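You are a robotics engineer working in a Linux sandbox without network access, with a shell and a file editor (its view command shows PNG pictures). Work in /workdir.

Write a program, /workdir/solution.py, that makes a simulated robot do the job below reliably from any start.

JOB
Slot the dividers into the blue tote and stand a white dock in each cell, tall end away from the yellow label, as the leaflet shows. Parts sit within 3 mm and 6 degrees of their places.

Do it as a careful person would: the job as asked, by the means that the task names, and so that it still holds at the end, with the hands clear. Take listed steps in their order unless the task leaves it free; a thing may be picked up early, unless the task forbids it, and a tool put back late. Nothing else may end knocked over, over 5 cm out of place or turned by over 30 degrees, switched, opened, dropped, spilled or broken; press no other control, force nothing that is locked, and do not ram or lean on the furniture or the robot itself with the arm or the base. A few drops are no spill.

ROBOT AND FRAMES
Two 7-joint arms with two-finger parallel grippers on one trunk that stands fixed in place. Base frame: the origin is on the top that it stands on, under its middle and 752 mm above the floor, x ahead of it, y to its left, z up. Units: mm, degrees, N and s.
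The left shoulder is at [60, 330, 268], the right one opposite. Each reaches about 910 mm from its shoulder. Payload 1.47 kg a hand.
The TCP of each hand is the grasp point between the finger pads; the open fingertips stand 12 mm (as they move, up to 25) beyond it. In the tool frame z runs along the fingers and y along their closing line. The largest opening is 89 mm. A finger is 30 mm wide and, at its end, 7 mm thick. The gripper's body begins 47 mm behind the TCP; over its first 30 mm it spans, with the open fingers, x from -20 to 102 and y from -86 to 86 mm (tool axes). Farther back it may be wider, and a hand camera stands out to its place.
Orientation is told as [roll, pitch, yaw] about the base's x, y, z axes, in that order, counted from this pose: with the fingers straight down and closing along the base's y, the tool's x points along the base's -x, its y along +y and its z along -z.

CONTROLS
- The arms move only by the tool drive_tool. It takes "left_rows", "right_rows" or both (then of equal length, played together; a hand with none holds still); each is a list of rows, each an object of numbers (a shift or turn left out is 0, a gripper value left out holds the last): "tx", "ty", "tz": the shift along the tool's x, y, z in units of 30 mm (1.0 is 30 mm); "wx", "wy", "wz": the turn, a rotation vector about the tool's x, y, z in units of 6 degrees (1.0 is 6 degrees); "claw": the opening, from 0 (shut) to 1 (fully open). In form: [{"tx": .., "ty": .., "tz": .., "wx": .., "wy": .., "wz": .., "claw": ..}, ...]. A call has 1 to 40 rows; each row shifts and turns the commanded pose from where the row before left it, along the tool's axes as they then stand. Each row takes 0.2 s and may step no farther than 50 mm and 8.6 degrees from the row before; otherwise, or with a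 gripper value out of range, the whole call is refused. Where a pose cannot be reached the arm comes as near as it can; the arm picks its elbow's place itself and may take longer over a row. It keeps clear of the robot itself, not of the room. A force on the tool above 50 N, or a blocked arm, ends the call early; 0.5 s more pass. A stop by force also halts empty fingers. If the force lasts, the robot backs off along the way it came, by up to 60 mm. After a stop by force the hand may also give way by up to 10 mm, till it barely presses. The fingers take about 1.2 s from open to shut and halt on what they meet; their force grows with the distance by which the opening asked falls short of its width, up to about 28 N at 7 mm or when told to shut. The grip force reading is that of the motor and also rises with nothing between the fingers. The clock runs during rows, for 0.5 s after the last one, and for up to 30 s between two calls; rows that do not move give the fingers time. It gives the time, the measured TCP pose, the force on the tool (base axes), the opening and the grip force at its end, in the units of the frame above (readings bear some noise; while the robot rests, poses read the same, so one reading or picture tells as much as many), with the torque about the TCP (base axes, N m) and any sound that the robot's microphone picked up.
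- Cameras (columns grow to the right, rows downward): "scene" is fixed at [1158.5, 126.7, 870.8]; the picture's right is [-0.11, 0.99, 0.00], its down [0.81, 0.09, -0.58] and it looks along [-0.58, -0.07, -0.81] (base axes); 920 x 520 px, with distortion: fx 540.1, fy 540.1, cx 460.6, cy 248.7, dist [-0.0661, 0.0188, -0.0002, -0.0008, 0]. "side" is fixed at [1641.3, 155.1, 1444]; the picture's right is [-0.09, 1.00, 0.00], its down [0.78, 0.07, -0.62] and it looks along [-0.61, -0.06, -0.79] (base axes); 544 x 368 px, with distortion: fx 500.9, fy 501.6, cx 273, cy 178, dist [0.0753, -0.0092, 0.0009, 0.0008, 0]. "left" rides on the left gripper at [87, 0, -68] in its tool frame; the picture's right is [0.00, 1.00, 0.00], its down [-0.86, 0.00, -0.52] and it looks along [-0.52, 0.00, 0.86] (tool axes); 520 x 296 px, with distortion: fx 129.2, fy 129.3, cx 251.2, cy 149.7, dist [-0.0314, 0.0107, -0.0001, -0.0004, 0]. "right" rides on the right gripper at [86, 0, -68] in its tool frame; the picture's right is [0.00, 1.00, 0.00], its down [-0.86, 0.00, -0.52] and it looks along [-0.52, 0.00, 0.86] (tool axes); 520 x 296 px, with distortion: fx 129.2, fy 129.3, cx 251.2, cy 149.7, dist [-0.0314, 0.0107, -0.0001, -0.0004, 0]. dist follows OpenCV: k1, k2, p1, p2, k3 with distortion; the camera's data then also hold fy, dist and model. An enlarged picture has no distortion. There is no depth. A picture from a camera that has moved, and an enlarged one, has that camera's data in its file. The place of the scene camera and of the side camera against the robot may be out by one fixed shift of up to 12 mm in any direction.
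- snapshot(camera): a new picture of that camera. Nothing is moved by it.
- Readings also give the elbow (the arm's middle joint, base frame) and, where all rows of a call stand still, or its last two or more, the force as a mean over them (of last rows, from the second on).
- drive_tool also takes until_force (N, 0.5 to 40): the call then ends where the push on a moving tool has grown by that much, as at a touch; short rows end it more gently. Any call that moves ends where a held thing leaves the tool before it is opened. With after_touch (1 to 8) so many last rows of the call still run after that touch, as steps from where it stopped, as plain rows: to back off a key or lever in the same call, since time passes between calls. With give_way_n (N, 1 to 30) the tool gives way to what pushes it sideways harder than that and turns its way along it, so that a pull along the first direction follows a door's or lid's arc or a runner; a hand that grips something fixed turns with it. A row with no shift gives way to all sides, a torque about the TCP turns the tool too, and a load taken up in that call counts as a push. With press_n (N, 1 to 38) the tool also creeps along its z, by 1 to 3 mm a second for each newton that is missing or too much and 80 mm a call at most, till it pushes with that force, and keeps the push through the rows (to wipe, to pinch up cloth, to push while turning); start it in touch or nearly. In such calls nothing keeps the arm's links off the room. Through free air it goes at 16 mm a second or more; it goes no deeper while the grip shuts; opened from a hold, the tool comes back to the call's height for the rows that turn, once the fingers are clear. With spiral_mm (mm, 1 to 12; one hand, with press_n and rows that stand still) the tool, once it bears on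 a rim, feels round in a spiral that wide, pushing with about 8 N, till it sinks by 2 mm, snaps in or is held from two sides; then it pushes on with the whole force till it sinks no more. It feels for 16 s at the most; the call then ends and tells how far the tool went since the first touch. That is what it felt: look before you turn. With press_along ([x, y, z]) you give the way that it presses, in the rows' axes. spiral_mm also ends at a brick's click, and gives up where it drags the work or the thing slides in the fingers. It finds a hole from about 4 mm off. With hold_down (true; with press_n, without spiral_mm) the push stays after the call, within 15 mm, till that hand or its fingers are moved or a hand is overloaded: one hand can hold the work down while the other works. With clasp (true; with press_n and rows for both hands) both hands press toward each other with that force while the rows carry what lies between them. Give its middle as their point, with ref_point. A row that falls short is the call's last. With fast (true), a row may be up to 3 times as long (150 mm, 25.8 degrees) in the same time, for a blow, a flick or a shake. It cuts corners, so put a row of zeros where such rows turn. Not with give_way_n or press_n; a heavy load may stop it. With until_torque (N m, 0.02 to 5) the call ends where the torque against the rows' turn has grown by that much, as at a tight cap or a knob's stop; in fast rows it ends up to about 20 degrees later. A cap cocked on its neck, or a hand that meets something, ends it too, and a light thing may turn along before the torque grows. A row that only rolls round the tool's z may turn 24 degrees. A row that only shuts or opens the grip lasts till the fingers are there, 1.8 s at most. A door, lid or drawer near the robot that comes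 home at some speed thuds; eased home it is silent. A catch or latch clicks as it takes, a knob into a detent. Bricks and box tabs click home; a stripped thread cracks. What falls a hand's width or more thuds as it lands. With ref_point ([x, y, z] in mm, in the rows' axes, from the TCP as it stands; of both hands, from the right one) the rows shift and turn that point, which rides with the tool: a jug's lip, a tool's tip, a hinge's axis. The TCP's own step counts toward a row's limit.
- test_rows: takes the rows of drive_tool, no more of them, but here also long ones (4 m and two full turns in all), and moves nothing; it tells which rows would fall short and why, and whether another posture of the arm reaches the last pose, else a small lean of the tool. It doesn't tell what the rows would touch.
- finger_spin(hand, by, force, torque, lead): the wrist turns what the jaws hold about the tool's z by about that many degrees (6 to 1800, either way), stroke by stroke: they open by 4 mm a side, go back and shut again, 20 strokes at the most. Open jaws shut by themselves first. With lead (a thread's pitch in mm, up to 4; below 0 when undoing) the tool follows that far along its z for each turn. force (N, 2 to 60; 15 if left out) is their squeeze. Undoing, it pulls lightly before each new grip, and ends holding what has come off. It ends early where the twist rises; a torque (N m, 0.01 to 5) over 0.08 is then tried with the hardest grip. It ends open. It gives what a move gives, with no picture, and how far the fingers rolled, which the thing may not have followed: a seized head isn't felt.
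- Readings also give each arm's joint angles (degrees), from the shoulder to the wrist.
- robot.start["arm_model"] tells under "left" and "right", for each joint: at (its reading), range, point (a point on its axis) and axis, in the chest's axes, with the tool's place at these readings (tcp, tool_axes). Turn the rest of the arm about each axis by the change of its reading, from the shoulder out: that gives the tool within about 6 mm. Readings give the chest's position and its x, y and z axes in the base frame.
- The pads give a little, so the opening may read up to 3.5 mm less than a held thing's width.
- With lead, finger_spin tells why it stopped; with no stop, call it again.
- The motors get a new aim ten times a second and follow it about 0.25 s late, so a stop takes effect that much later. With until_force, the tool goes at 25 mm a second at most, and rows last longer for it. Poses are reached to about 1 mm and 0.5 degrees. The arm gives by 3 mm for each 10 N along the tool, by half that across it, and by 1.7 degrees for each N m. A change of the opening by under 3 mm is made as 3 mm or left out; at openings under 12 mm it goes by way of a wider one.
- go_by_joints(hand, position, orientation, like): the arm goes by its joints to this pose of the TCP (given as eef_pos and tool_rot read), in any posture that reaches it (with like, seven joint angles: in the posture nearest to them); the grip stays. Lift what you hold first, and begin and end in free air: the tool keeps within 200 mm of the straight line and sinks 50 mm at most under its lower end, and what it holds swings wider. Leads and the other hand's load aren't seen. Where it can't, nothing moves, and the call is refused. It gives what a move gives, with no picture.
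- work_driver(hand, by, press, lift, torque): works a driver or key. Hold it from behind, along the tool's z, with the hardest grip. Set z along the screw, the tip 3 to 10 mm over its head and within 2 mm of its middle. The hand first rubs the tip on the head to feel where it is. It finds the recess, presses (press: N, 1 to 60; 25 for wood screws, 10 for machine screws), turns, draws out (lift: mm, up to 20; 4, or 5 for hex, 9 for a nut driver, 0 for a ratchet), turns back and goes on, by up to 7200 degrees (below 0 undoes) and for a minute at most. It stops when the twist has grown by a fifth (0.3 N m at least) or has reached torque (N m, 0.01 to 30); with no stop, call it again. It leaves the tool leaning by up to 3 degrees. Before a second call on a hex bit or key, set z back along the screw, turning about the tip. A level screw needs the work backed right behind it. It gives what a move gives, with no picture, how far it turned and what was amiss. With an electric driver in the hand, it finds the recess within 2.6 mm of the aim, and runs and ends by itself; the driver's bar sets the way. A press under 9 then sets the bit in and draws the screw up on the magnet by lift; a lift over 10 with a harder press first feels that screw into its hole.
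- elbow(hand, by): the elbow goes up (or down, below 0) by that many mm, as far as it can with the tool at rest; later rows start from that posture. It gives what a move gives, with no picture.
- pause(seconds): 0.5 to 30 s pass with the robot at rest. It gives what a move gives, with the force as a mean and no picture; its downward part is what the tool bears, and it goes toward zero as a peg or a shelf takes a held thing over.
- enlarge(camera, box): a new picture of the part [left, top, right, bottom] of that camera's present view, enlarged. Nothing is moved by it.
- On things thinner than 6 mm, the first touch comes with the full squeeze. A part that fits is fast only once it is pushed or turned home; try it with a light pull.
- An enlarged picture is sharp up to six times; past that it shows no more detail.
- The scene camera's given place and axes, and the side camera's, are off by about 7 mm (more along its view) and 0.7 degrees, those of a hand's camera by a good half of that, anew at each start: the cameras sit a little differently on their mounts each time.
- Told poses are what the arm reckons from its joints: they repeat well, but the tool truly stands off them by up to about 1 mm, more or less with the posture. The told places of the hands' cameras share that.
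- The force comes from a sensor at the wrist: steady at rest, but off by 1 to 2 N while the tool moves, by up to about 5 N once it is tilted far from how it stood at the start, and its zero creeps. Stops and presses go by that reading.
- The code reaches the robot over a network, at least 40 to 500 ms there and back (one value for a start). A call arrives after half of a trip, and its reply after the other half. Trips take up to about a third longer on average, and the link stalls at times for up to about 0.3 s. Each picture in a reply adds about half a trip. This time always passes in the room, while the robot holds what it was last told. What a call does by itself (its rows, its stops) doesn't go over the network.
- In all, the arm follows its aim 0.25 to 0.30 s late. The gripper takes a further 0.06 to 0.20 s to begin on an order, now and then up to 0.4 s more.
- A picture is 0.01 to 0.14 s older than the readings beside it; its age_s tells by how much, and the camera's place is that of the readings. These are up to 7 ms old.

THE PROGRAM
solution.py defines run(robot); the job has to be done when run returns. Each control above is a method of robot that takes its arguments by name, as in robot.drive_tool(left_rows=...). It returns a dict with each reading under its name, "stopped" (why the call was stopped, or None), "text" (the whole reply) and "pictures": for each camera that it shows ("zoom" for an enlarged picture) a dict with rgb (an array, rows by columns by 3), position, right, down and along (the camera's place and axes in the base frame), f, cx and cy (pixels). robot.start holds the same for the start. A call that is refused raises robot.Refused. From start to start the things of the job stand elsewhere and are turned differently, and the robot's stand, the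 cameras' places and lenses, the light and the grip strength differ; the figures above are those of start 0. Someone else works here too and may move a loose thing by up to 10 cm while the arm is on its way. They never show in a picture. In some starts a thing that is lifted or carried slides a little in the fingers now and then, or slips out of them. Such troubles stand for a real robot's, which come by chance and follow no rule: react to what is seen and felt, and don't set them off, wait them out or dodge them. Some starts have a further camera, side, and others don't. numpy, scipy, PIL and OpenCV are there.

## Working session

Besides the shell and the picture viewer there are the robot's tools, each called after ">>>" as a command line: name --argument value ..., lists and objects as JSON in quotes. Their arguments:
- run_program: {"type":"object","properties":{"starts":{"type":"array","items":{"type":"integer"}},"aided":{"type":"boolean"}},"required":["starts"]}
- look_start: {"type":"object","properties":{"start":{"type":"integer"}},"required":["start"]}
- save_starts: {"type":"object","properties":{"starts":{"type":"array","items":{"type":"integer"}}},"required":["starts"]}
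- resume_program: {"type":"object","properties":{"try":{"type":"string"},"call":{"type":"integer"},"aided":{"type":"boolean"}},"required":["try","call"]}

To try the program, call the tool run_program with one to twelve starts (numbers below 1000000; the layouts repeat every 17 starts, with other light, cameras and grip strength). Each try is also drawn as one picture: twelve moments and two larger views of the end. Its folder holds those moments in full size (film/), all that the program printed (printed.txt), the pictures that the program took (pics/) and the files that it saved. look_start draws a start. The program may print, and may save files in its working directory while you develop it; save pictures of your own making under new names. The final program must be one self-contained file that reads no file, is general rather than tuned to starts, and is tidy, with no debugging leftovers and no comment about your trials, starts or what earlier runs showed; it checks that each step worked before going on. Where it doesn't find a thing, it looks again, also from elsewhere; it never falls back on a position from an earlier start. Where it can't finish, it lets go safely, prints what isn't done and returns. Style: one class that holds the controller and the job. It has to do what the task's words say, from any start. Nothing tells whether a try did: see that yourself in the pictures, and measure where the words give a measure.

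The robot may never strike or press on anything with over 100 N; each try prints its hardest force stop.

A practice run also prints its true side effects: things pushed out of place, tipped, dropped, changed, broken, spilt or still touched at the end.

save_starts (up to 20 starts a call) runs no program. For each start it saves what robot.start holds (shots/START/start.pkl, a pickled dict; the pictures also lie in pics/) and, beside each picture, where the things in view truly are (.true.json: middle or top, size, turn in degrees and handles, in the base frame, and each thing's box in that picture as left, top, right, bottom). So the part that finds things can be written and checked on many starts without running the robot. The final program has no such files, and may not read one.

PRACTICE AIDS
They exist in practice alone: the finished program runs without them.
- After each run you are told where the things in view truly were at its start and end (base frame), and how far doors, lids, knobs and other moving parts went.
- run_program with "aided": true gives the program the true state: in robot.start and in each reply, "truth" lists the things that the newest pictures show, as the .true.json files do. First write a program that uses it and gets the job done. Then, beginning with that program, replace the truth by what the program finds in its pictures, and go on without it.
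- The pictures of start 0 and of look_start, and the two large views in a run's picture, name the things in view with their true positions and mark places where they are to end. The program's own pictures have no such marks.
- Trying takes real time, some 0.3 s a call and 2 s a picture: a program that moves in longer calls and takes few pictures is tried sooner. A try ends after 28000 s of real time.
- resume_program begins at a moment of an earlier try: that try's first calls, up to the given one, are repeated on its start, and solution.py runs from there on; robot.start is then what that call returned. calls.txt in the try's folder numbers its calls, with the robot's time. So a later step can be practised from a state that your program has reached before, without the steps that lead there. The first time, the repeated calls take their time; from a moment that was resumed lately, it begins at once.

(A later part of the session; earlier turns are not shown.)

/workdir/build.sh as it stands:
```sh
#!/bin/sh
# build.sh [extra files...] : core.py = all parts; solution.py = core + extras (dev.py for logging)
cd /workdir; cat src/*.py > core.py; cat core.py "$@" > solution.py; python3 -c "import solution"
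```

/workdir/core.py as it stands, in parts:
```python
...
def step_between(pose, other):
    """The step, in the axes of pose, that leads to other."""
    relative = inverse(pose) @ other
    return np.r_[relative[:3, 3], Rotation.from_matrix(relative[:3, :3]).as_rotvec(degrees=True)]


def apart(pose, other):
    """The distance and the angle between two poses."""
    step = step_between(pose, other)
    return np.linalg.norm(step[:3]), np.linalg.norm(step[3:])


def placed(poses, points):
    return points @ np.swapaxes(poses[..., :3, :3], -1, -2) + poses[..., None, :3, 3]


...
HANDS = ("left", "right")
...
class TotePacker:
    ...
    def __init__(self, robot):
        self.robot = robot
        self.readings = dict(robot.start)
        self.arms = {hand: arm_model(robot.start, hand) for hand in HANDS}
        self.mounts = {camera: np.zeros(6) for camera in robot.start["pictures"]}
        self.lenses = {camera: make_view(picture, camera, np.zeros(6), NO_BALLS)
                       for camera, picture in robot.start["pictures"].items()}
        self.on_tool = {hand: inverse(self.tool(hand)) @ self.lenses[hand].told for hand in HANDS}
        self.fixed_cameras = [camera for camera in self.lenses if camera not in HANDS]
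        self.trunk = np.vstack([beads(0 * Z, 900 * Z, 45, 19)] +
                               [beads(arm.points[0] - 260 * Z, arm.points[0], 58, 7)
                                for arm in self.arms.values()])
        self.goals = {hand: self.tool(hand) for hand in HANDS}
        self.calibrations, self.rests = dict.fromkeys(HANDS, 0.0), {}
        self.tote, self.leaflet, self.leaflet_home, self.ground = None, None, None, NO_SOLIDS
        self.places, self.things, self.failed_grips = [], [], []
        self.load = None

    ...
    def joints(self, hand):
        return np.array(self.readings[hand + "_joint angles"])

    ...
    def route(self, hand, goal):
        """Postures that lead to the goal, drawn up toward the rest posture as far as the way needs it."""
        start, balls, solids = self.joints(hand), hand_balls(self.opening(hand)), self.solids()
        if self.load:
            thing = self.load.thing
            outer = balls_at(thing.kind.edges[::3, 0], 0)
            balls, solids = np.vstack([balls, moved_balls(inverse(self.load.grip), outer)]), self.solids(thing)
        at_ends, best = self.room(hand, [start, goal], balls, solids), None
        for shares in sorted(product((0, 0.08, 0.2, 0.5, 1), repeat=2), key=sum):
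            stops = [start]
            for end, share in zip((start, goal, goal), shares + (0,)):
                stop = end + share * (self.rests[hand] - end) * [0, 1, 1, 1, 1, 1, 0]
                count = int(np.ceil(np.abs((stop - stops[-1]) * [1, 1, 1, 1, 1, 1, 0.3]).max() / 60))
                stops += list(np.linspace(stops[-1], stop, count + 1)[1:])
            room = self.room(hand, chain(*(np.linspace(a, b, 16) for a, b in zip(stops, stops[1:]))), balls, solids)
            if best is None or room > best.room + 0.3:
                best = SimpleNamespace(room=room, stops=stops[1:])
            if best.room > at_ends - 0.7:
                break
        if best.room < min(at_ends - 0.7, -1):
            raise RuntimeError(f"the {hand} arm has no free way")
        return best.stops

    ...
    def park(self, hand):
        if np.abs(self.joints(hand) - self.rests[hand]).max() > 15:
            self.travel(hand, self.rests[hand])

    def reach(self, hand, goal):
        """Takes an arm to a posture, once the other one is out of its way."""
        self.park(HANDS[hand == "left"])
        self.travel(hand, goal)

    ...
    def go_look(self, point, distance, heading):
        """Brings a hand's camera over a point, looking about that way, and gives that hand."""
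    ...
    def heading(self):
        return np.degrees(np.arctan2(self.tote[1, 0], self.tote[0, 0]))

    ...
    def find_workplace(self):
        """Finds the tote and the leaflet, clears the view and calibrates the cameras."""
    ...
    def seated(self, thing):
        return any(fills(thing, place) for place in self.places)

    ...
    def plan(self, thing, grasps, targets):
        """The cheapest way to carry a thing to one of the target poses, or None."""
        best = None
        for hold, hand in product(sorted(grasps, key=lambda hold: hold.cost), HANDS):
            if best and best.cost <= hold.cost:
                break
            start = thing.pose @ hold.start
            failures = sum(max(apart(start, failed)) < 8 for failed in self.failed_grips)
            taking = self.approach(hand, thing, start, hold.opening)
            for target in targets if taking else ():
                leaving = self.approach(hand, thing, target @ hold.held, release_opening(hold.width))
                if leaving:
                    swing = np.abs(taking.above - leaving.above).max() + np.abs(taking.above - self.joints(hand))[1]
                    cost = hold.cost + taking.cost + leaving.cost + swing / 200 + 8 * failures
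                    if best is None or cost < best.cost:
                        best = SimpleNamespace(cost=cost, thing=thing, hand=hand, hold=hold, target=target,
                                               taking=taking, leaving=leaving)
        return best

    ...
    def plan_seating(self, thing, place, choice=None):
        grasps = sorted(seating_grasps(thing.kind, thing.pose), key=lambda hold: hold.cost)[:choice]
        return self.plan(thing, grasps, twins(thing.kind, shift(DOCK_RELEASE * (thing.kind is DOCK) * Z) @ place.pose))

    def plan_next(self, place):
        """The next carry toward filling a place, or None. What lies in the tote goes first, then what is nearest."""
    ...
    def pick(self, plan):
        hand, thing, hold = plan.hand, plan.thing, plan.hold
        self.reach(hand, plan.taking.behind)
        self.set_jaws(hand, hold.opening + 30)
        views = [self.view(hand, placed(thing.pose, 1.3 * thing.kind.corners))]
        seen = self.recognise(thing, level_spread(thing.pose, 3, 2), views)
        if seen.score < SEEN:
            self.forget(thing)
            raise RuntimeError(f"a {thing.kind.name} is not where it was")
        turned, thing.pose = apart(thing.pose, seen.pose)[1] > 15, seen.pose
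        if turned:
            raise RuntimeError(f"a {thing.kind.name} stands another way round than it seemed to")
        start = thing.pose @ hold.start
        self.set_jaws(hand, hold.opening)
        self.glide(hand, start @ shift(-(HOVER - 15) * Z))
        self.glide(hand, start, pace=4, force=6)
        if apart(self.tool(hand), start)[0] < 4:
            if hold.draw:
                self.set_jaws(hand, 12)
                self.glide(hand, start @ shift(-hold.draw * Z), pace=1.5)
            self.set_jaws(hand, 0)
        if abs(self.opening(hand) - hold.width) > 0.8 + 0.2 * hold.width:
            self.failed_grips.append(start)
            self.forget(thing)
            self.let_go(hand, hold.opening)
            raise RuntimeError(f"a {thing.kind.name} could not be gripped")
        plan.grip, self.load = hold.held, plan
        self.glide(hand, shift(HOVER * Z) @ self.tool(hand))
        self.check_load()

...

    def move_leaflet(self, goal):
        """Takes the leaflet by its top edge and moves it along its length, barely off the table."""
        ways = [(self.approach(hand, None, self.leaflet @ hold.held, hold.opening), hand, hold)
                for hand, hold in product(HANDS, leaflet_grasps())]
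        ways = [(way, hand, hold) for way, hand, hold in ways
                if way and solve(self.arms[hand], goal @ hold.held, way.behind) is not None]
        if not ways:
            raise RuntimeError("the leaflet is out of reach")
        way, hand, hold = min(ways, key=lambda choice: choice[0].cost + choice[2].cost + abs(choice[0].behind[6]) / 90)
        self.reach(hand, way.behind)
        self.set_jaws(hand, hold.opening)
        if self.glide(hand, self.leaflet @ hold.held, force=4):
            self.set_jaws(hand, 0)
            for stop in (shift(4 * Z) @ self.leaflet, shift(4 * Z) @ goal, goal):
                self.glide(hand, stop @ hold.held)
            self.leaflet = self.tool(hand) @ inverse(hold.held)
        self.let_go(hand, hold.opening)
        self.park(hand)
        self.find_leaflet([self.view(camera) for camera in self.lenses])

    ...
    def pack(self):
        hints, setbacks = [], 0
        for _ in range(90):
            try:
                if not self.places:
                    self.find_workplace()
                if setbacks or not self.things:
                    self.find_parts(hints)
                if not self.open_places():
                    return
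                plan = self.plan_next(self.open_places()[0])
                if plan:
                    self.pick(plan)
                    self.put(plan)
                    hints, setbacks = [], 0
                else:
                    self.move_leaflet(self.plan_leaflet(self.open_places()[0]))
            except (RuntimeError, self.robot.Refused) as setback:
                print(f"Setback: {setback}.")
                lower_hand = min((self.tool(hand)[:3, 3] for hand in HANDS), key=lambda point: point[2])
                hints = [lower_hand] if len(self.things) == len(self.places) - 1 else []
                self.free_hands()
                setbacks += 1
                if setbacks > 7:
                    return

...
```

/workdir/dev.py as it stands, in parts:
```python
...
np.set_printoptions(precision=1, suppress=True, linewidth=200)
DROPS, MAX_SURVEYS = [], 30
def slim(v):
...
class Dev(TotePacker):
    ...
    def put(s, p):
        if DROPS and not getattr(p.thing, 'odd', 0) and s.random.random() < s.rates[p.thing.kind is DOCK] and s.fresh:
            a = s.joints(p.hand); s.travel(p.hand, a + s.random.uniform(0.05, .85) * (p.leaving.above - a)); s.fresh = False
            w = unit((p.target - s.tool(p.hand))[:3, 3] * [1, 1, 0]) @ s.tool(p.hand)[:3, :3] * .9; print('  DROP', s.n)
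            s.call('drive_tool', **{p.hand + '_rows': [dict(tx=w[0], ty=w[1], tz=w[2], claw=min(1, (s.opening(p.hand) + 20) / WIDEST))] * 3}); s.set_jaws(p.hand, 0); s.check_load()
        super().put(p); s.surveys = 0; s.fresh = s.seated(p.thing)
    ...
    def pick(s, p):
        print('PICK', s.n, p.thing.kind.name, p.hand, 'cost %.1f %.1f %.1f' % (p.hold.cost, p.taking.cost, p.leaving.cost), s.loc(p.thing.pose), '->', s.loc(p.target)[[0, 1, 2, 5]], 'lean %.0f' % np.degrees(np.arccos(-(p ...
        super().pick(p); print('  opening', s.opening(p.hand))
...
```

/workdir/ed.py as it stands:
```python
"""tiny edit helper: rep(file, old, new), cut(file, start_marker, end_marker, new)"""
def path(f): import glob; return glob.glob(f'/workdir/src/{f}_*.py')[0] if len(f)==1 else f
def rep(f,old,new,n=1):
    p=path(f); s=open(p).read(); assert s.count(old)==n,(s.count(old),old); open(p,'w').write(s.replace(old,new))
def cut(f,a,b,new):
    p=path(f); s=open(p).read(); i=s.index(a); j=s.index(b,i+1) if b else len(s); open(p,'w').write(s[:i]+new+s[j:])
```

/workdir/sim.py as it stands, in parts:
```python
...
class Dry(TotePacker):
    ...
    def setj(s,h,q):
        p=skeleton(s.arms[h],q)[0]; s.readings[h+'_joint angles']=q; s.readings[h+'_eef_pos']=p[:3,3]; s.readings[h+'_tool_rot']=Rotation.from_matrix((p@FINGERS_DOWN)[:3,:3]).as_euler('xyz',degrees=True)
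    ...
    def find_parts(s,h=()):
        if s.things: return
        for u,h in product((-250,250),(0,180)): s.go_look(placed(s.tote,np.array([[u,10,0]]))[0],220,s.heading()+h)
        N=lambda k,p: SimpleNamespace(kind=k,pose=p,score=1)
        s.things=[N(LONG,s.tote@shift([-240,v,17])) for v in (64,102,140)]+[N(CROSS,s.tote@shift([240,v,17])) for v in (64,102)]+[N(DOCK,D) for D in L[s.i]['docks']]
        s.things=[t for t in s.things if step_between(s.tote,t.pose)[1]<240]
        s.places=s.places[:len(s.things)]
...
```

```bash
cd /workdir && grep -l "no free way" runs/*/log.txt; for f in $(grep -l "no free way" runs/*/log.txt); do echo == $f; grep -n -m2 -B6 -A3 "no free way" $f | cut -c1-220; done; cat simall.sh sim.py
```

```text
runs/017_start20/log.txt
== runs/017_start20/log.txt
81-  adopt dock 0.46 [ 56.4 239.4  20.5   0.9  -0.3  67.5] ERR [132.5 164.7  -7.2] yaw 64.4 tilt 1/0
82-  other dock 0.45 [-134.    32.7   23.    -0.     0.    -2.4]
83-  other dock 0.44 [-134.    32.4   23.    -0.     0.    -1.6]
84-  other dock 0.37 [-132.1   37.6   23.    -0.    -0.  -174.4]
85-  other dock 0.36 [ 78.8 240.9  24.   -0.6   0.2 -47.4]
86-PICK 252 dock left cost -2.0 0.0 1.1 [-246.4  -92.8   23.    -0.     0.    -0.5] -> [-25.7  73.4  31.5   0. ] lean 0 w 35 t 510.7 real 1205
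87:Setback: the left arm has no free way.
88-PICK 253 dock left cost -2.0 0.0 1.1 [-246.4  -92.8   23.    -0.     0.    -0.5] -> [-25.7  73.4  31.5   0. ] lean 0 w 35 t 517.6 real 1210
89:Setback: the left arm has no free way.
90-PICK 253 dock left cost -2.0 0.0 1.1 [-246.4  -92.8   23.    -0.     0.    -0.5] -> [-25.7  73.4  31.5   0. ] lean 0 w 35 t 517.6 real 1212
91-Setback: the left arm has no free way.
92-PICK 253 dock left cost -2.0 0.0 1.1 [-246.4  -92.8   23.    -0.     0.    -0.5] -> [-25.7  73.4  31.5   0. ] lean 0 w 35 t 517.6 real 1213
export OMP_NUM_THREADS=1; (timeout 560 python3 sim.py 0 1 2 3 4 5 6 7 > v/s1.txt 2>&1 &  timeout 560 python3 sim.py 8 9 10 11 12 13 14 15 16 > v/s2.txt 2>&1; wait); grep -hv "is packed" v/s1.txt v/s2.txt | uniq | cut -c1-280
"""planner-only dry run on the saved layouts"""
from dv import *
L=pickle.load(open('layouts.pkl','rb'))
class Rb:
    class Refused(Exception): pass
class Dry(TotePacker):
    def __init__(s,i):
        r=Rb(); r.start=pickle.load(open(f'shots/{i}/start.pkl','rb')); super().__init__(r); s.i=i; s.log=[]; s.moves=0
    def setj(s,h,q):
        p=skeleton(s.arms[h],q)[0]; s.readings[h+'_joint angles']=q; s.readings[h+'_eef_pos']=p[:3,3]; s.readings[h+'_tool_rot']=Rotation.from_matrix((p@FINGERS_DOWN)[:3,:3]).as_euler('xyz',degrees=True)
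    def call(s,c,**a): s.moves+=1; s.setj(a['hand'],np.array(a['like']))
    def glide(s,h,g,**k):
        q=s.joints(h); a=s.tool(h); st=step_between(a,g)
        for f in (.25,.5,.75,1):
            q=solve(s.arms[h],a@motion(st*f),q)
            if q is None: s.log.append('!noik'); return True
            if s.rests and s.places and not getattr(s,'lf',0):
                r=s.room(h,[q],hand_balls(s.opening(h)),NO_SOLIDS)
                if r<0: s.log.append('!%.0f'%r)
        s.setj(h,q); return True
    def set_jaws(s,h,o): s.readings[h+'_opening']=min(WIDEST,max(o,getattr(s,'w',0)))
    def view(s,c,p=None): return make_view(s.robot.start['pictures'][c],c,s.mounts[c],s.body({h:a.at for h,a in s.arms.items()}))
    def calibrate_hand(s,h): pass
    def calibrate_fixed(s,c):
        s.tote=L[s.i]['F']; super().calibrate_fixed(c)
    def find_leaflet(s,views):
        super().find_leaflet([v for v in views if v.camera!='side']); s.log.append(str(step_between(L[s.i]['F'],s.leaflet)[[0,1,2,5]].round()))
    def measure_tote(s):
        for h in (90,-90): s.go_look(s.tote[:3,3],140,s.heading()+h)
    def find_parts(s,h=()):
        if s.things: return
        for u,h in product((-250,250),(0,180)): s.go_look(placed(s.tote,np.array([[u,10,0]]))[0],220,s.heading()+h)
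        N=lambda k,p: SimpleNamespace(kind=k,pose=p,score=1)
        s.things=[N(LONG,s.tote@shift([-240,v,17])) for v in (64,102,140)]+[N(CROSS,s.tote@shift([240,v,17])) for v in (64,102)]+[N(DOCK,D) for D in L[s.i]['docks']]
        s.things=[t for t in s.things if step_between(s.tote,t.pose)[1]<240]
        s.places=s.places[:len(s.things)]
    def fit(s,k,p,*a):
        f=settled(k,inverse(s.tote)@p); return SimpleNamespace(kind=k,pose=p if f is None else s.tote@f,score=1)
    def tote_views(s,*a): return []
    def free_hands(s): raise KeyError
    def pick(s,p):
        s.w=p.hold.width; s.log.append('%s%s%s%.0f'%(p.thing.kind.name[0],p.hand[0].upper(),'' if abs(step_between(s.tote,p.target)[0])<100 else '*%.0f:'%np.degrees(np.arccos(-(p.thing.pose@p.hold.start)[2,2]*.99999)),p.taking.cost+p.leaving.cost)); super().pick(p)
    def move_leaflet(s,g):
        s.log.append('LEAF%.0f'%step_between(s.leaflet,g)[0]); s.lf=1; s.w=3; f=s.find_leaflet; s.find_leaflet=lambda *a:0; super().move_leaflet(g); s.lf=0
if __name__=='__main__':
  for i in map(int,sys.argv[1:]):
    t=time.time(); d=Dry(i); 
    try: d.run()
    except KeyError: pickle.dump({k:v for k,v in vars(d).items() if k not in('robot','find_leaflet')},open(f'v/dry{i}.pkl','wb'))
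    print(i,[step_between(d.tote,t.pose)[[0,1,5]].round() for t in d.things if not d.seated(t)][:2],' '.join(d.log),'moves',d.moves,'%.0fs'%(time.time()-t),flush=True)
```

```bash
cd /workdir && cat > t36.py <<'E'
from sim import *
from multiprocessing import Pool
def job(i):
    d=Dry(i); d.find_workplace(); d.find_parts(); rnd=np.random.default_rng(i); out=[]; t=time.time()
    pts=[(-250,10),(250,10)]+list(product((0,-330,330),(-110,130)))
    for u,v in pts:
        for h in (0,90,180,-90):
            try: d.go_look(placed(d.tote,np.array([[u,v,0.]]))[0],220,d.heading()+h)
            except RuntimeError as e: out.append((u,v,h,str(e)[:24]))
        p=d.plan_next(d.places[[0,3,5][rnd.integers(3)]])
        try:
            if p: d.reach(p.hand,p.taking.behind)
        except RuntimeError as e: out.append((u,v,'pick',str(e)[:24]))
    print(i,out,'%.0f'%(time.time()-t),flush=True)
with Pool(2) as p: p.map(job,range(17),1)
E
OMP_NUM_THREADS=1 timeout 570 python3 t36.py
```

```text
1 [] 3
0 [] 3
2 [] 2
3 [] 5
4 [] 2
5 [] 4
6 [] 2
7 [] 2
8 [] 2
9 [] 2
10 [] 2
11 [] 2
12 [] 2
13 [] 3
14 [] 3
16 [] 2
15 [] 3
```

```bash
cd /workdir && sed -n 66,82p runs/017_start20/log.txt | cut -c1-200; tail -5 runs/017_start20/calls.txt | cut -c1-330
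```

```text
PICK 200 dock right cost -2.0 2.0 2.8 [-78.9  75.4  27.   -0.   -0.   -1.5] -> [-77.1  73.4  31.5   0. ] lean 0 w 35 t 355.2 real 1126
  fit 110 pick dock 0.72 alt 0.56 moved [ 1.1  0.7 -0.   0.  -0.   2. ] ERR [ 0.3 -0.7 -0.7] yaw 0.4 tilt 0/0
  opening 34.8
  fit 112 line_up dock 0.61 moved [ 0.4 -2.  -0.5  3.6  0.1 -0.4] ERR [-0.6 -1.4  1.5] yaw 0.5 tilt 4/0
  fit 113 line_up dock 0.63 moved [-0.3 -0.2 -0.   0.4 -0.1 -0.4] ERR [-0.  -0.4  1.1] yaw -0.6 tilt 0/4
  lower True [-0.  -0.3 -0.4] opening 34.8 [-0.2 -0.7  1.8]
  fit 114 put dock 0.81 alt 0.40 moved [ 0.4 -0.  -4.5 -0.  -0.   1.7] ERR [ 0.4 -0.3 -0.7] yaw -1.4 tilt 0/0
PICK 227 dock left cost -2.0 3.6 1.1 [-319.7   -4.6   23.    -0.     0.    -3.6] -> [-25.7  73.4  31.5   0. ] lean 0 w 35 t 457.7 real 1165
  fit 116 pick dock 0.68 alt 0.45 moved [ 1.9 -1.3 -0.  -0.  -0.   1.8] ERR [ 1.1 -1.3 -0.7] yaw 1.1 tilt 0/0
  opening 36.0
  DROP 239
  forget dock [-317.8   -6.    23.    -0.    -0.    -1.8]
Setback: a dock slipped out.
SURVEY 241 [-22.   75.8 133. ] False real 1187
  LOST 155 [('white', [-134.0, 34.0, 19.0, 178.0], 99)]
  adopt dock 0.46 [ 56.4 239.4  20.5   0.9  -0.3  67.5] ERR [132.5 164.7  -7.2] yaw 64.4 tilt 1/0
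  other dock 0.45 [-134.    32.7   23.    -0.     0.    -2.4]
249 510.7 s drive_tool
250 511.1 s enlarge
251 511.6 s enlarge
252 512.2 s enlarge
253 517.6 s go_by_joints
```

```bash
cd /workdir && cat > t36.py <<'E'
from sim import *
from multiprocessing import Pool
def job(i):
    d=Dry(i); d.find_workplace(); d.find_parts(); rnd=np.random.default_rng(i); out=[]; t=time.time(); n=0
    for th in d.things:
        p=d.plan_seating(th,[pl for pl in d.places if pl.kind is th.kind][1])
        if not p: continue
        for k in range(6):
            u,v,h=rnd.uniform(-330,330),rnd.uniform(-130,130),rnd.integers(4)*90; n+=1
            try:
                st='park'
                if k==0: [d.park(h) for h in HANDS]
                else: st='look'; d.go_look(placed(d.tote,np.array([[u,v,0.]]))[0],220,d.heading()+h)
                st='pick'; d.reach(p.hand,p.taking.behind)
            except RuntimeError as e: out.append((st,k,round(u),round(v),h,step_between(d.tote,th.pose)[:2].round(),str(e)[:24],d.joints('left' if 'left' in str(e) else 'right').round(),p.taking.behind.round())); [d.setj(h,d.rests[h]) for h in HANDS]
    print(i,n,len(out),*out[:3],'%.0f'%(time.time()-t),flush=True)
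with Pool(2) as p: p.map(job,range(17),1)
E
OMP_NUM_THREADS=1 timeout 570 python3 t36.py
```

```text
0 78 0 6
1 84 0 6
2 78 0 5
3 96 12 ('pick', 0, -86, -108, np.int64(90), array([-167.,  -92.]), 'the left arm has no free', array([ 50., -33.,   0.,  97.,   0., 117.,  90.]), array([ 66.,  47.,   0.,  65.,  -0.,  68., 160.])) ('pick', 1, -189, 93, np.int64(0), array([-167.,  -92.]), 'the left arm has no free', array([ 50., -33.,   0.,  97.,   0., 117.,  90.]), array([ 66.,  47.,   0.,  65.,  -0.,  68., 160.])) ('pick', 2, -246, -53, np.int64(90), array([-167.,  -92.]), 'the left arm has no free', array([ 50., -33.,   0.,  97.,   0., 117.,  90.]), array([ 66.,  47.,   0.,  65.,  -0.,  68., 160.])) 13
4 96 0 6
6 84 0 5
5 78 0 8
7 96 0 5
8 90 0 5
9 102 0 6
10 84 0 6
11 96 0 5
12 96 0 5
13 90 0 7
14 72 0 7
15 96 0 7
16 102 0 7
```

```bash
cd /workdir && python3 - <<'E'
from ed import *
rep('e','''        for shares in sorted(product((0, 0.08, 0.2, 0.5, 1), repeat=2), key=sum):
''','''        pulls = [[0] + 5 * [share] + [0] for share in (0, 0.08, 0.2, 0.5, 1)] + [[1] + 5 * [0.2] + [0]]
        for shares in sorted(product(pulls, repeat=2), key=np.sum):
''')
rep('e','''stop = end + share * (self.rests[hand] - end) * [0, 1, 1, 1, 1, 1, 0]''','''stop = end + (self.rests[hand] - end) * share''')
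E
./build.sh dev.py; OMP_NUM_THREADS=1 timeout 570 python3 t36.py | cut -c1-600
```

```text
0 78 0 6
1 84 0 6
2 78 0 6
3 96 0 14
4 96 0 6
6 84 0 6
5 78 0 9
7 96 0 6
8 90 0 6
10 84 0 7
9 102 0 7
12 96 0 6
11 96 0 7
14 72 0 7
13 90 0 7
15 96 0 7
16 102 0 7
```

```bash
cd /workdir && python3 - <<'E'
from ed import *
rep('f','''            self.failed_grips.append(start)
''','')
rep('f','for failed in self.failed_grips)','for tried in self.tried_grips)')
rep('f','max(apart(start, failed))','max(apart(start, tried))')
rep('e','self.failed_grips','self.tried_grips')
rep('f','''                    self.pick(plan)
                    self.put(plan)
                    hints, setbacks = [], 0
''','''                    self.carry(plan)
                    hints, setbacks = [], 0
''')
rep('f','''    def move_leaflet(self, goal):''','''    def carry(self, plan):
        """Carries out a plan. Its grip counts against later plans until the part is seated."""
        self.tried_grips.append(plan.thing.pose @ plan.hold.start)
        self.pick(plan)
        self.put(plan)
        if self.seated(plan.thing):
            self.tried_grips = []

    def move_leaflet(self, goal):''')
rep('f','hints = [lower_hand] if len(self.things) == len(self.places) - 1 else []','hints = [lower_hand] if self.things else []')
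rep('dev.py','DROPS, MAX_SURVEYS = [], 30','DROPS, MAX_SURVEYS = [(.9,.5),(0,.6)], 5')
E
./build.sh dev.py; sh simall.sh
```

```text
0 [] [ 24. 218. -12.   7.] [ 10. 202.  -9.   5.] lL0 lL0 lL0 cL3 cL6 dL1 dL0 dL0 dL1 dL1 dL0 dL1 dL8 dL*45:12 dL2 dR*45:0 dR0 LEAF130 dL*15:0 dL0 dL*30:1 dL1 LEAF-130 moves 72 35s
1 [] [ 26. 241. -13.   6.] [ 30. 205.  -9.   5.] lL0 lL0 lL0 cL6 cL11 dL1 dL0 dL0 dL1 dL1 dL0 dL6 dL11 dL13 dR*45:0 dR0 LEAF130 dL0 dL1 LEAF-130 moves 68 29s
2 [] [-19. 211.  -6.   1.] [-11. 206.  -9.   0.] lL0 lL0 lL1 cL8 cL3 dL1 dL0 dL0 dL1 dL1 dL0 dL3 dL10 dL*30:11 dL1 LEAF130 dL0 dL0 dL1 LEAF-130 moves 66 34s
3 [] [  4. 201.  -5.   1.] [ 13. 195.  -9.   1.] lR0 lR0 lR0 cR0 cR0 dR5 dL2 dL0 dL1 dL1 dR0 dR0 dR1 dR1 dR0 dR0 dR*15:0 dR1 moves 67 11s
4 [] [ 66. 223. -11.  -5.] [ 59. 203.  -9.  -6.] lL0 lL0 lL0 cL0 cL0 dL1 dL0 dL0 dL1 dL1 dL0 dL1 dL1 dL2 dL7 dL8 LEAF130 dL*30:0 dL1 LEAF-130 moves 60 18s
5 [] [-54. 222.  -9.  -6.] [-48. 211.  -9.  -7.] lL3 lR0 lL0 cL6 cL11 dR1 dL0 dL1 dL1 dL1 dR0 dL8 dL6 dR*45:0 dR1 LEAF130 dL0 dL*45:1 dL0 dL*45:0 dL1 LEAF-130 moves 92 42s
6 [] [ 47. 198.  -5.  -1.] [ 38. 190.  -9.  -1.] lL0 lL0 lL0 cL0 cL0 dL1 dL0 dL0 dL1 dL1 dL0 dL0 dL1 dL3 dL*30:5 dL1 dL*30:2 dL0 LEAF130 dL1 LEAF-130 moves 69 25s
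7 [] [ 27. 203.  -5.   3.] [ 38. 192.  -9.   3.] lL0 lL0 lL0 cL0 cL0 dL1 dL0 dL0 dL1 dL1 dL0 dL0 dL1 dL1 dL8 dL2 LEAF130 dL1 LEAF-130 moves 56 15s
8 [] [ 39. 202.  -8.  -9.] [ 47. 207.  -9.  -9.] lL0 lL0 lL0 cL0 cL0 dL1 dL0 dL0 dL1 dL1 dL0 dL0 dL1 dL1 dL*45:3 dL7 LEAF130 dL*45:0 dL0 LEAF-130 moves 62 21s
9 [] [-49. 209. -12.   3.] [-22. 200.  -9.   5.] lR0 lR0 lR0 cL0 cL0 dR1 dL1 dR0 dL1 dL1 dL0 dR0 dR1 dL1 dR0 dL1 dL1 moves 79 8s
10 [] [ 51. 222. -13.   9.] [ 65. 205.  -9.   7.] lL0 lL0 lL0 cL1 cL3 dL1 dL0 dL0 dL1 dL1 dL0 dL2 dL5 dL7 dL*30:5 dL0 dL*30:13 dL0 dL*60:13 dL1 moves 58 24s
11 [] [ 68. 203.  -9.  -4.] [ 70. 205.  -9.  -4.] lL0 lL0 lL0 cL0 cL0 dL1 dL0 dL0 dL1 dL1 dL0 dL0 dL3 dL1 dL0 dL2 dL*60:2 dL1 moves 54 12s
12 [] [ 64. 195. -12.   3.] [ 70. 188.  -9.   2.] lL0 lL0 lL0 cL0 cL0 dR1 dL0 dL0 dL1 dL1 dL0 dL0 dL2 dL2 dL0 dL2 dL*45:4 dL2 moves 59 12s
13 [] [ 11. 193. -13.   1.] [ 12. 202.  -9.   0.] lL0 lL0 lL0 cL6 cL13 dL1 dL0 dL0 dL1 dL1 dL0 dL4 dL7 dL11 dL9 dL*45:7 dL1 LEAF130 dL1 LEAF-130 moves 62 22s
14 [] [ 13. 218. -11.   6.] [ 19. 209.  -9.   5.] lL1 lL0 lL0 cL7 cL11 dR1 dL0 dL0 dL1 dL1 dL0 dL2 dL*30:10 dL1 dL*30:13 dL1 LEAF130 dL0 dL0 dL0 LEAF-130 moves 72 52s
15 [] [ -0. 210.  -8.  -4.] [  5. 192.  -9.  -3.] lL0 lL0 lL0 cL2 cL4 dL1 dL0 dL0 dL1 dL1 dL0 dL4 dL13 dL10 dL4 dL12 LEAF130 dL0 LEAF-130 moves 57 17s
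16 [] [-26. 223. -14.   6.] [  8. 190.  -9.   2.] lR0 lR0 lR0 cL0 cL1 dL1 dL1 dL1 dR1 dR1 dL4 dR0 dL2 dR1 dL6 dR0 dR1 moves 77 10s
```

>>> run_program --starts '[200,201,202,203,204,205,206,207]' --aided true

```text
start 200: the program ran to its end; ended at 168 s after 89 calls; force stops 0; side effects: none; picture: runs/022_start200/film.png
truly, at the start (base frame, mm): long divider middle [319.0, 116.0, 24.0], turned 43.0 degrees; long divider middle [293.0, 144.0, 24.0], turned 43.0 degrees; long divider middle [267.0, 172.0, 24.0], turned 43.0 degrees; cross divider middle [673.0, 440.0, 24.0], turned 43.0 degrees; cross divider middle [647.0, 468.0, 24.0], turned 43.0 degrees; white charging dock middle [494.0, 64.0, 31.0], turned 31.0 degrees; white charging dock middle [419.0, -3.0, 31.0], turned 42.0 degrees; white charging dock middle [347.0, -89.0, 31.0], turned -100.0 degrees; white charging dock middle [418.0, 115.0, 31.0], turned 46.0 degrees; white charging dock middle [362.0, 63.0, 31.0], turned 44.0 degrees; white charging dock middle [281.0, 5.0, 31.0], turned -7.0 degrees; white charging dock middle [724.0, 276.0, 31.0], turned 43.0 degrees; white charging dock middle [781.0, 328.0, 31.0], turned 46.0 degrees; white charging dock middle [804.0, 447.0, 31.0], turned 99.0 degrees; white charging dock middle [649.0, 337.0, 31.0], turned -162.0 degrees; white charging dock middle [721.0, 392.0, 31.0], turned 40.0 degrees
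truly, at the end (base frame, mm): long divider middle [319.0, 116.0, 24.0], turned 43.0 degrees; long divider middle [293.0, 144.0, 24.0], turned 43.0 degrees; long divider middle [425.0, 176.0, 52.0], turned 79.0 degrees; cross divider middle [673.0, 440.0, 24.0], turned 43.0 degrees; cross divider middle [647.0, 468.0, 24.0], turned 43.0 degrees; white charging dock middle [494.0, 64.0, 31.0], turned 31.0 degrees; white charging dock middle [419.0, -3.0, 31.0], turned 42.0 degrees; white charging dock middle [347.0, -89.0, 31.0], turned -100.0 degrees; white charging dock middle [418.0, 115.0, 31.0], turned 46.0 degrees; white charging dock middle [362.0, 63.0, 31.0], turned 44.0 degrees; white charging dock middle [281.0, 5.0, 31.0], turned -7.0 degrees; white charging dock middle [724.0, 276.0, 31.0], turned 43.0 degrees; white charging dock middle [781.0, 328.0, 31.0], turned 46.0 degrees; white charging dock middle [804.0, 447.0, 31.0], turned 99.0 degrees; white charging dock middle [649.0, 337.0, 31.0], turned -162.0 degrees; white charging dock middle [721.0, 392.0, 31.0], turned 40.0 degrees

start 201: the program ran to its end; ended at 365 s after 173 calls; force stops 0; side effects: none; picture: runs/022_start201/film.png
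truly, at the start (base frame, mm): long divider middle [343.0, 140.0, 22.0], turned 50.0 degrees; long divider middle [314.0, 165.0, 22.0], turned 50.0 degrees; long divider middle [285.0, 189.0, 22.0], turned 50.0 degrees; cross divider middle [654.0, 506.0, 22.0], turned 50.0 degrees; cross divider middle [625.0, 531.0, 22.0], turned 50.0 degrees; white charging dock middle [535.0, 66.0, 29.0], turned 107.0 degrees; white charging dock middle [336.0, 26.0, 29.0], turned 83.0 degrees; white charging dock middle [401.0, -64.0, 28.0], turned 167.0 degrees; white charging dock middle [423.0, 169.0, 29.0], turned 138.0 degrees; white charging dock middle [393.0, 93.0, 29.0], turned 51.0 degrees; white charging dock middle [233.0, 196.0, 20.0], turned -38.0 degrees; white charging dock middle [785.0, 305.0, 25.0], turned 24.0 degrees; white charging dock middle [775.0, 408.0, 29.0], turned 53.0 degrees; white charging dock middle [826.0, 467.0, 29.0], turned 54.0 degrees; white charging dock middle [659.0, 407.0, 29.0], turned 53.0 degrees; white charging dock middle [708.0, 464.0, 29.0], turned 48.0 degrees
truly, at the end (base frame, mm): long divider middle [343.0, 140.0, 22.0], turned 50.0 degrees; long divider middle [314.0, 165.0, 22.0], turned 50.0 degrees; long divider middle [547.0, 282.0, 34.0], turned 49.0 degrees; cross divider middle [654.0, 506.0, 22.0], turned 50.0 degrees; cross divider middle [625.0, 531.0, 22.0], turned 50.0 degrees; white charging dock middle [535.0, 66.0, 29.0], turned 107.0 degrees; white charging dock middle [335.0, 26.0, 29.0], turned 83.0 degrees; white charging dock middle [400.0, -64.0, 28.0], turned 167.0 degrees; white charging dock middle [423.0, 169.0, 29.0], turned 138.0 degrees; white charging dock middle [393.0, 93.0, 29.0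], turned 51.0 degrees; white charging dock middle [233.0, 196.0, 20.0], turned -38.0 degrees; white charging dock middle [785.0, 304.0, 25.0], turned 24.0 degrees; white charging dock middle [775.0, 407.0, 29.0], turned 53.0 degrees; white charging dock middle [826.0, 467.0, 29.0], turned 54.0 degrees; white charging dock middle [659.0, 407.0, 29.0], turned 53.0 degrees; white charging dock middle [708.0, 464.0, 29.0], turned 48.0 degrees

start 202: the program ran to its end; ended at 1005 s after 556 calls; force stops 2, the hardest at 79 N; side effects: none; picture: runs/022_start202/film.png
truly, at the start (base frame, mm): long divider middle [347.0, 96.0, 17.0], turned 43.0 degrees; long divider middle [321.0, 124.0, 17.0], turned 43.0 degrees; long divider middle [295.0, 152.0, 17.0], turned 43.0 degrees; cross divider middle [700.0, 420.0, 17.0], turned 43.0 degrees; cross divider middle [675.0, 448.0, 17.0], turned 43.0 degrees; white charging dock middle [522.0, -3.0, 24.0], turned 58.0 degrees; white charging dock middle [447.0, -23.0, 24.0], turned 42.0 degrees; white charging dock middle [390.0, -103.0, 24.0], turned -40.0 degrees; white charging dock middle [197.0, 124.0, 15.0], turned -55.0 degrees; white charging dock middle [418.0, 84.0, 24.0], turned -138.0 degrees; white charging dock middle [318.0, -10.0, 24.0], turned -26.0 degrees; white charging dock middle [752.0, 256.0, 24.0], turned 43.0 degrees; white charging dock middle [808.0, 308.0, 24.0], turned 46.0 degrees; white charging dock middle [823.0, 430.0, 24.0], turned 51.0 degrees; white charging dock middle [693.0, 322.0, 24.0], turned 46.0 degrees; white charging dock middle [749.0, 372.0, 24.0], turned 40.0 degrees
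truly, at the end (base frame, mm): long divider middle [368.0, 43.0, 2.0], turned 104.0 degrees; long divider middle [606.0, 247.0, 21.0], turned 133.0 degrees; long divider middle [568.0, 211.0, 21.0], turned -47.0 degrees; cross divider middle [701.0, 420.0, 17.0], turned 43.0 degrees; cross divider middle [675.0, 448.0, 17.0], turned 43.0 degrees; white charging dock middle [522.0, -3.0, 24.0], turned 58.0 degrees; white charging dock middle [447.0, -23.0, 24.0], turned 42.0 degrees; white charging dock middle [390.0, -103.0, 24.0], turned -40.0 degrees; white charging dock middle [197.0, 124.0, 15.0], turned -55.0 degrees; white charging dock middle [418.0, 84.0, 24.0], turned -138.0 degrees; white charging dock middle [318.0, -10.0, 24.0], turned -26.0 degrees; white charging dock middle [752.0, 256.0, 24.0], turned 43.0 degrees; white charging dock middle [809.0, 308.0, 24.0], turned 46.0 degrees; white charging dock middle [823.0, 430.0, 24.0], turned 51.0 degrees; white charging dock middle [693.0, 322.0, 24.0], turned 46.0 degrees; white charging dock middle [749.0, 372.0, 24.0], turned 40.0 degrees

start 203: the program ran to its end; ended at 821 s after 367 calls; force stops 0; side effects: none; picture: runs/022_start203/film.png
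truly, at the start (base frame, mm): long divider middle [477.0, -132.0, 22.0], turned 94.0 degrees; long divider middle [439.0, -134.0, 22.0], turned 94.0 degrees; long divider middle [401.0, -137.0, 22.0], turned 94.0 degrees; cross divider middle [444.0, 347.0, 22.0], turned 94.0 degrees; cross divider middle [406.0, 344.0, 22.0], turned 94.0 degrees; white charging dock middle [627.0, -48.0, 29.0], turned 98.0 degrees; white charging dock middle [633.0, -128.0, 29.0], turned 94.0 degrees; white charging dock middle [674.0, -232.0, 29.0], turned -43.0 degrees; white charging dock middle [540.0, -55.0, 29.0], turned 98.0 degrees; white charging dock middle [545.0, -131.0, 29.0], turned 95.0 degrees; white charging dock middle [550.0, -207.0, 29.0], turned 91.0 degrees; white charging dock middle [626.0, 289.0, 29.0], turned -74.0 degrees; white charging dock middle [667.0, 380.0, 25.0], turned 96.0 degrees; white charging dock middle [594.0, 470.0, 29.0], turned 52.0 degrees; white charging dock middle [496.0, 281.0, 29.0], turned -87.0 degrees; white charging dock middle [557.0, 363.0, 29.0], turned -4.0 degrees
truly, at the end (base frame, mm): long divider middle [524.0, 113.0, 26.0], turned -176.0 degrees; long divider middle [527.0, 61.0, 26.0], turned 4.0 degrees; long divider middle [520.0, 164.0, 26.0], turned -176.0 degrees; cross divider middle [444.0, 347.0, 22.0], turned 94.0 degrees; cross divider middle [445.0, 310.0, 42.0], turned 95.0 degrees; white charging dock middle [627.0, -48.0, 29.0], turned 98.0 degrees; white charging dock middle [633.0, -128.0, 29.0], turned 94.0 degrees; white charging dock middle [674.0, -232.0, 29.0], turned -43.0 degrees; white charging dock middle [540.0, -55.0, 29.0], turned 98.0 degrees; white charging dock middle [545.0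, -131.0, 29.0], turned 95.0 degrees; white charging dock middle [551.0, -207.0, 29.0], turned 91.0 degrees; white charging dock middle [626.0, 289.0, 29.0], turned -74.0 degrees; white charging dock middle [667.0, 380.0, 25.0], turned 96.0 degrees; white charging dock middle [594.0, 470.0, 29.0], turned 52.0 degrees; white charging dock middle [496.0, 281.0, 29.0], turned -87.0 degrees; white charging dock middle [557.0, 363.0, 29.0], turned -4.0 degrees

start 204: the program ran to its end; ended at 742 s after 382 calls; force stops 0; side effects: none; picture: runs/022_start204/film.png
truly, at the start (base frame, mm): long divider middle [318.0, 38.0, 21.0], turned 38.0 degrees; long divider middle [295.0, 68.0, 21.0], turned 38.0 degrees; long divider middle [271.0, 98.0, 21.0], turned 38.0 degrees; cross divider middle [695.0, 335.0, 21.0], turned 38.0 degrees; cross divider middle [671.0, 365.0, 21.0], turned 38.0 degrees; white charging dock middle [472.0, -39.0, 28.0], turned 43.0 degrees; white charging dock middle [410.0, -89.0, 28.0], turned 38.0 degrees; white charging dock middle [353.0, -134.0, 28.0], turned 42.0 degrees; white charging dock middle [417.0, 30.0, 28.0], turned 42.0 degrees; white charging dock middle [357.0, -18.0, 28.0], turned 40.0 degrees; white charging dock middle [306.0, -55.0, 28.0], turned 34.0 degrees; white charging dock middle [788.0, 116.0, 24.0], turned -122.0 degrees; white charging dock middle [829.0, 196.0, 28.0], turned 180.0 degrees; white charging dock middle [893.0, 266.0, 28.0], turned 12.0 degrees; white charging dock middle [680.0, 237.0, 28.0], turned 42.0 degrees; white charging dock middle [739.0, 284.0, 28.0], turned 36.0 degrees
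truly, at the end (base frame, mm): long divider middle [506.0, 103.0, 25.0], turned 128.0 degrees; long divider middle [546.0, 136.0, 25.0], turned 128.0 degrees; long divider middle [587.0, 167.0, 25.0], turned 128.0 degrees; cross divider middle [686.0, 314.0, 21.0], turned 39.0 degrees; cross divider middle [523.0, 164.0, 25.0], turned 38.0 degrees; white charging dock middle [472.0, -39.0, 28.0], turned 43.0 degrees; white charging dock middle [410.0, -89.0, 28.0], turned 38.0 degrees; white charging dock middle [353.0, -134.0, 28.0], turned 42.0 degrees; white charging dock middle [417.0, 30.0, 28.0], turned 42.0 degrees; white charging dock middle [357.0, -18.0, 28.0], turned 40.0 degrees; white charging dock middle [306.0, -55.0, 28.0], turned 34.0 degrees; white charging dock middle [788.0, 116.0, 24.0], turned -122.0 degrees; white charging dock middle [829.0, 196.0, 28.0], turned 180.0 degrees; white charging dock middle [893.0, 266.0, 28.0], turned 12.0 degrees; white charging dock middle [680.0, 237.0, 28.0], turned 42.0 degrees; white charging dock middle [739.0, 284.0, 28.0], turned 36.0 degrees

start 205: the program ran to its end; ended at 342 s after 151 calls; force stops 0; side effects: none; picture: runs/022_start205/film.png
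truly, at the start (base frame, mm): long divider middle [313.0, 102.0, 18.0], turned 44.0 degrees; long divider middle [287.0, 129.0, 18.0], turned 44.0 degrees; long divider middle [260.0, 156.0, 18.0], turned 44.0 degrees; cross divider middle [657.0, 437.0, 18.0], turned 44.0 degrees; cross divider middle [631.0, 464.0, 18.0], turned 44.0 degrees; white charging dock middle [474.0, 41.0, 25.0], turned 49.0 degrees; white charging dock middle [417.0, -15.0, 25.0], turned 44.0 degrees; white charging dock middle [386.0, -89.0, 25.0], turned 91.0 degrees; white charging dock middle [413.0, 104.0, 25.0], turned 48.0 degrees; white charging dock middle [358.0, 51.0, 25.0], turned 46.0 degrees; white charging dock middle [303.0, -3.0, 25.0], turned 42.0 degrees; white charging dock middle [748.0, 231.0, 23.0], turned -149.0 degrees; white charging dock middle [768.0, 327.0, 25.0], turned 47.0 degrees; white charging dock middle [814.0, 416.0, 25.0], turned -58.0 degrees; white charging dock middle [676.0, 298.0, 25.0], turned 129.0 degrees; white charging dock middle [707.0, 390.0, 25.0], turned 42.0 degrees
truly, at the end (base frame, mm): long divider middle [404.0, 114.0, 48.0], turned 76.0 degrees; long divider middle [567.0, 259.0, 22.0], turned 134.0 degrees; long divider middle [283.0, 171.0, 14.0], turned 45.0 degrees; cross divider middle [657.0, 437.0, 18.0], turned 44.0 degrees; cross divider middle [631.0, 464.0, 18.0], turned 44.0 degrees; white charging dock middle [474.0, 41.0, 25.0], turned 49.0 degrees; white charging dock middle [417.0, -15.0, 25.0], turned 44.0 degrees; white charging dock middle [386.0, -89.0, 25.0], turned 91.0 degrees; white charging dock middle [413.0, 104.0, 25.0], turned 48.0 degrees; white charging dock middle [358.0, 51.0, 25.0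], turned 46.0 degrees; white charging dock middle [303.0, -3.0, 25.0], turned 42.0 degrees; white charging dock middle [748.0, 231.0, 23.0], turned -149.0 degrees; white charging dock middle [768.0, 327.0, 25.0], turned 47.0 degrees; white charging dock middle [814.0, 416.0, 25.0], turned -58.0 degrees; white charging dock middle [676.0, 298.0, 25.0], turned 129.0 degrees; white charging dock middle [707.0, 390.0, 25.0], turned 42.0 degrees

start 206: the program ran to its end; ended at 590 s after 263 calls; force stops 0; side effects: none; picture: runs/022_start206/film.png
truly, at the start (base frame, mm): long divider middle [363.0, 131.0, 16.0], turned 47.0 degrees; long divider middle [335.0, 157.0, 16.0], turned 47.0 degrees; long divider middle [307.0, 184.0, 16.0], turned 47.0 degrees; cross divider middle [692.0, 481.0, 16.0], turned 47.0 degrees; cross divider middle [664.0, 507.0, 16.0], turned 47.0 degrees; white charging dock middle [549.0, 50.0, 23.0], turned 40.0 degrees; white charging dock middle [472.0, 20.0, 23.0], turned 46.0 degrees; white charging dock middle [422.0, -33.0, 23.0], turned 50.0 degrees; white charging dock middle [462.0, 138.0, 23.0], turned 50.0 degrees; white charging dock middle [401.0, 88.0, 23.0], turned -170.0 degrees; white charging dock middle [357.0, 27.0, 23.0], turned 44.0 degrees; white charging dock middle [755.0, 321.0, 23.0], turned 48.0 degrees; white charging dock middle [808.0, 376.0, 23.0], turned 50.0 degrees; white charging dock middle [861.0, 433.0, 23.0], turned 51.0 degrees; white charging dock middle [692.0, 382.0, 23.0], turned 50.0 degrees; white charging dock middle [743.0, 436.0, 23.0], turned 45.0 degrees
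truly, at the end (base frame, mm): long divider middle [575.0, 262.0, 20.0], turned 137.0 degrees; long divider middle [417.0, 225.0, 1.0], turned 136.0 degrees; long divider middle [610.0, 300.0, 20.0], turned -43.0 degrees; cross divider middle [692.0, 481.0, 16.0], turned 47.0 degrees; cross divider middle [664.0, 507.0, 16.0], turned 47.0 degrees; white charging dock middle [549.0, 50.0, 23.0], turned 40.0 degrees; white charging dock middle [472.0, 20.0, 23.0], turned 46.0 degrees; white charging dock middle [422.0, -33.0, 23.0], turned 50.0 degrees; white charging dock middle [455.0, 132.0, 23.0], turned 42.0 degrees; white charging dock middle [402.0, 88.0, 23.0], turned -170.0 degrees; white charging dock middle [357.0, 27.0, 23.0], turned 44.0 degrees; white charging dock middle [755.0, 321.0, 23.0], turned 48.0 degrees; white charging dock middle [808.0, 376.0, 23.0], turned 50.0 degrees; white charging dock middle [861.0, 433.0, 23.0], turned 51.0 degrees; white charging dock middle [692.0, 382.0, 23.0], turned 50.0 degrees; white charging dock middle [743.0, 436.0, 23.0], turned 45.0 degrees

start 207: the program ran to its end; ended at 805 s after 510 calls; force stops 0; side effects: none; picture: runs/022_start207/film.png
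truly, at the start (base frame, mm): long divider middle [260.0, -131.0, 19.0], turned 0.0 degrees; long divider middle [260.0, -93.0, 19.0], turned 0.0 degrees; long divider middle [260.0, -55.0, 19.0], turned 0.0 degrees; cross divider middle [740.0, -131.0, 19.0], turned 0.0 degrees; cross divider middle [740.0, -93.0, 19.0], turned 0.0 degrees; white charging dock middle [333.0, -287.0, 26.0], turned 4.0 degrees; white charging dock middle [253.0, -287.0, 26.0], turned 0.0 degrees; white charging dock middle [181.0, -287.0, 26.0], turned 3.0 degrees; white charging dock middle [332.0, -199.0, 26.0], turned 4.0 degrees; white charging dock middle [256.0, -199.0, 26.0], turned 1.0 degrees; white charging dock middle [180.0, -199.0, 26.0], turned -3.0 degrees; white charging dock middle [667.0, -287.0, 26.0], turned 1.0 degrees; white charging dock middle [743.0, -287.0, 26.0], turned 3.0 degrees; white charging dock middle [821.0, -287.0, 26.0], turned 4.0 degrees; white charging dock middle [667.0, -199.0, 26.0], turned 3.0 degrees; white charging dock middle [743.0, -199.0, 26.0], turned -2.0 degrees
truly, at the end (base frame, mm): long divider middle [550.0, -195.0, 23.0], turned -90.0 degrees; long divider middle [499.0, -195.0, 23.0], turned -90.0 degrees; long divider middle [448.0, -195.0, 23.0], turned -90.0 degrees; cross divider middle [499.0, -158.0, 23.0], turned 0.0 degrees; cross divider middle [499.0, -232.0, 23.0], turned 0.0 degrees; white charging dock middle [576.0, -119.0, 30.0], turned 1.0 degrees; white charging dock middle [272.0, -251.0, 21.0], turned 115.0 degrees; white charging dock middle [422.0, -119.0, 30.0], turned 1.0 degrees; white charging dock middle [421.0, -193.0, 30.0], turned -1.0 degrees; white charging dock middle [525.0, -120.0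, 30.0], turned 0.0 degrees; white charging dock middle [473.0, -122.0, 30.0], turned 0.0 degrees; white charging dock middle [473.0, -194.0, 30.0], turned 1.0 degrees; white charging dock middle [650.0, -196.0, 26.0], turned -13.0 degrees; white charging dock middle [821.0, -287.0, 26.0], turned 4.0 degrees; white charging dock middle [525.0, -193.0, 30.0], turned 2.0 degrees; white charging dock middle [743.0, -199.0, 26.0], turned -2.0 degrees
```

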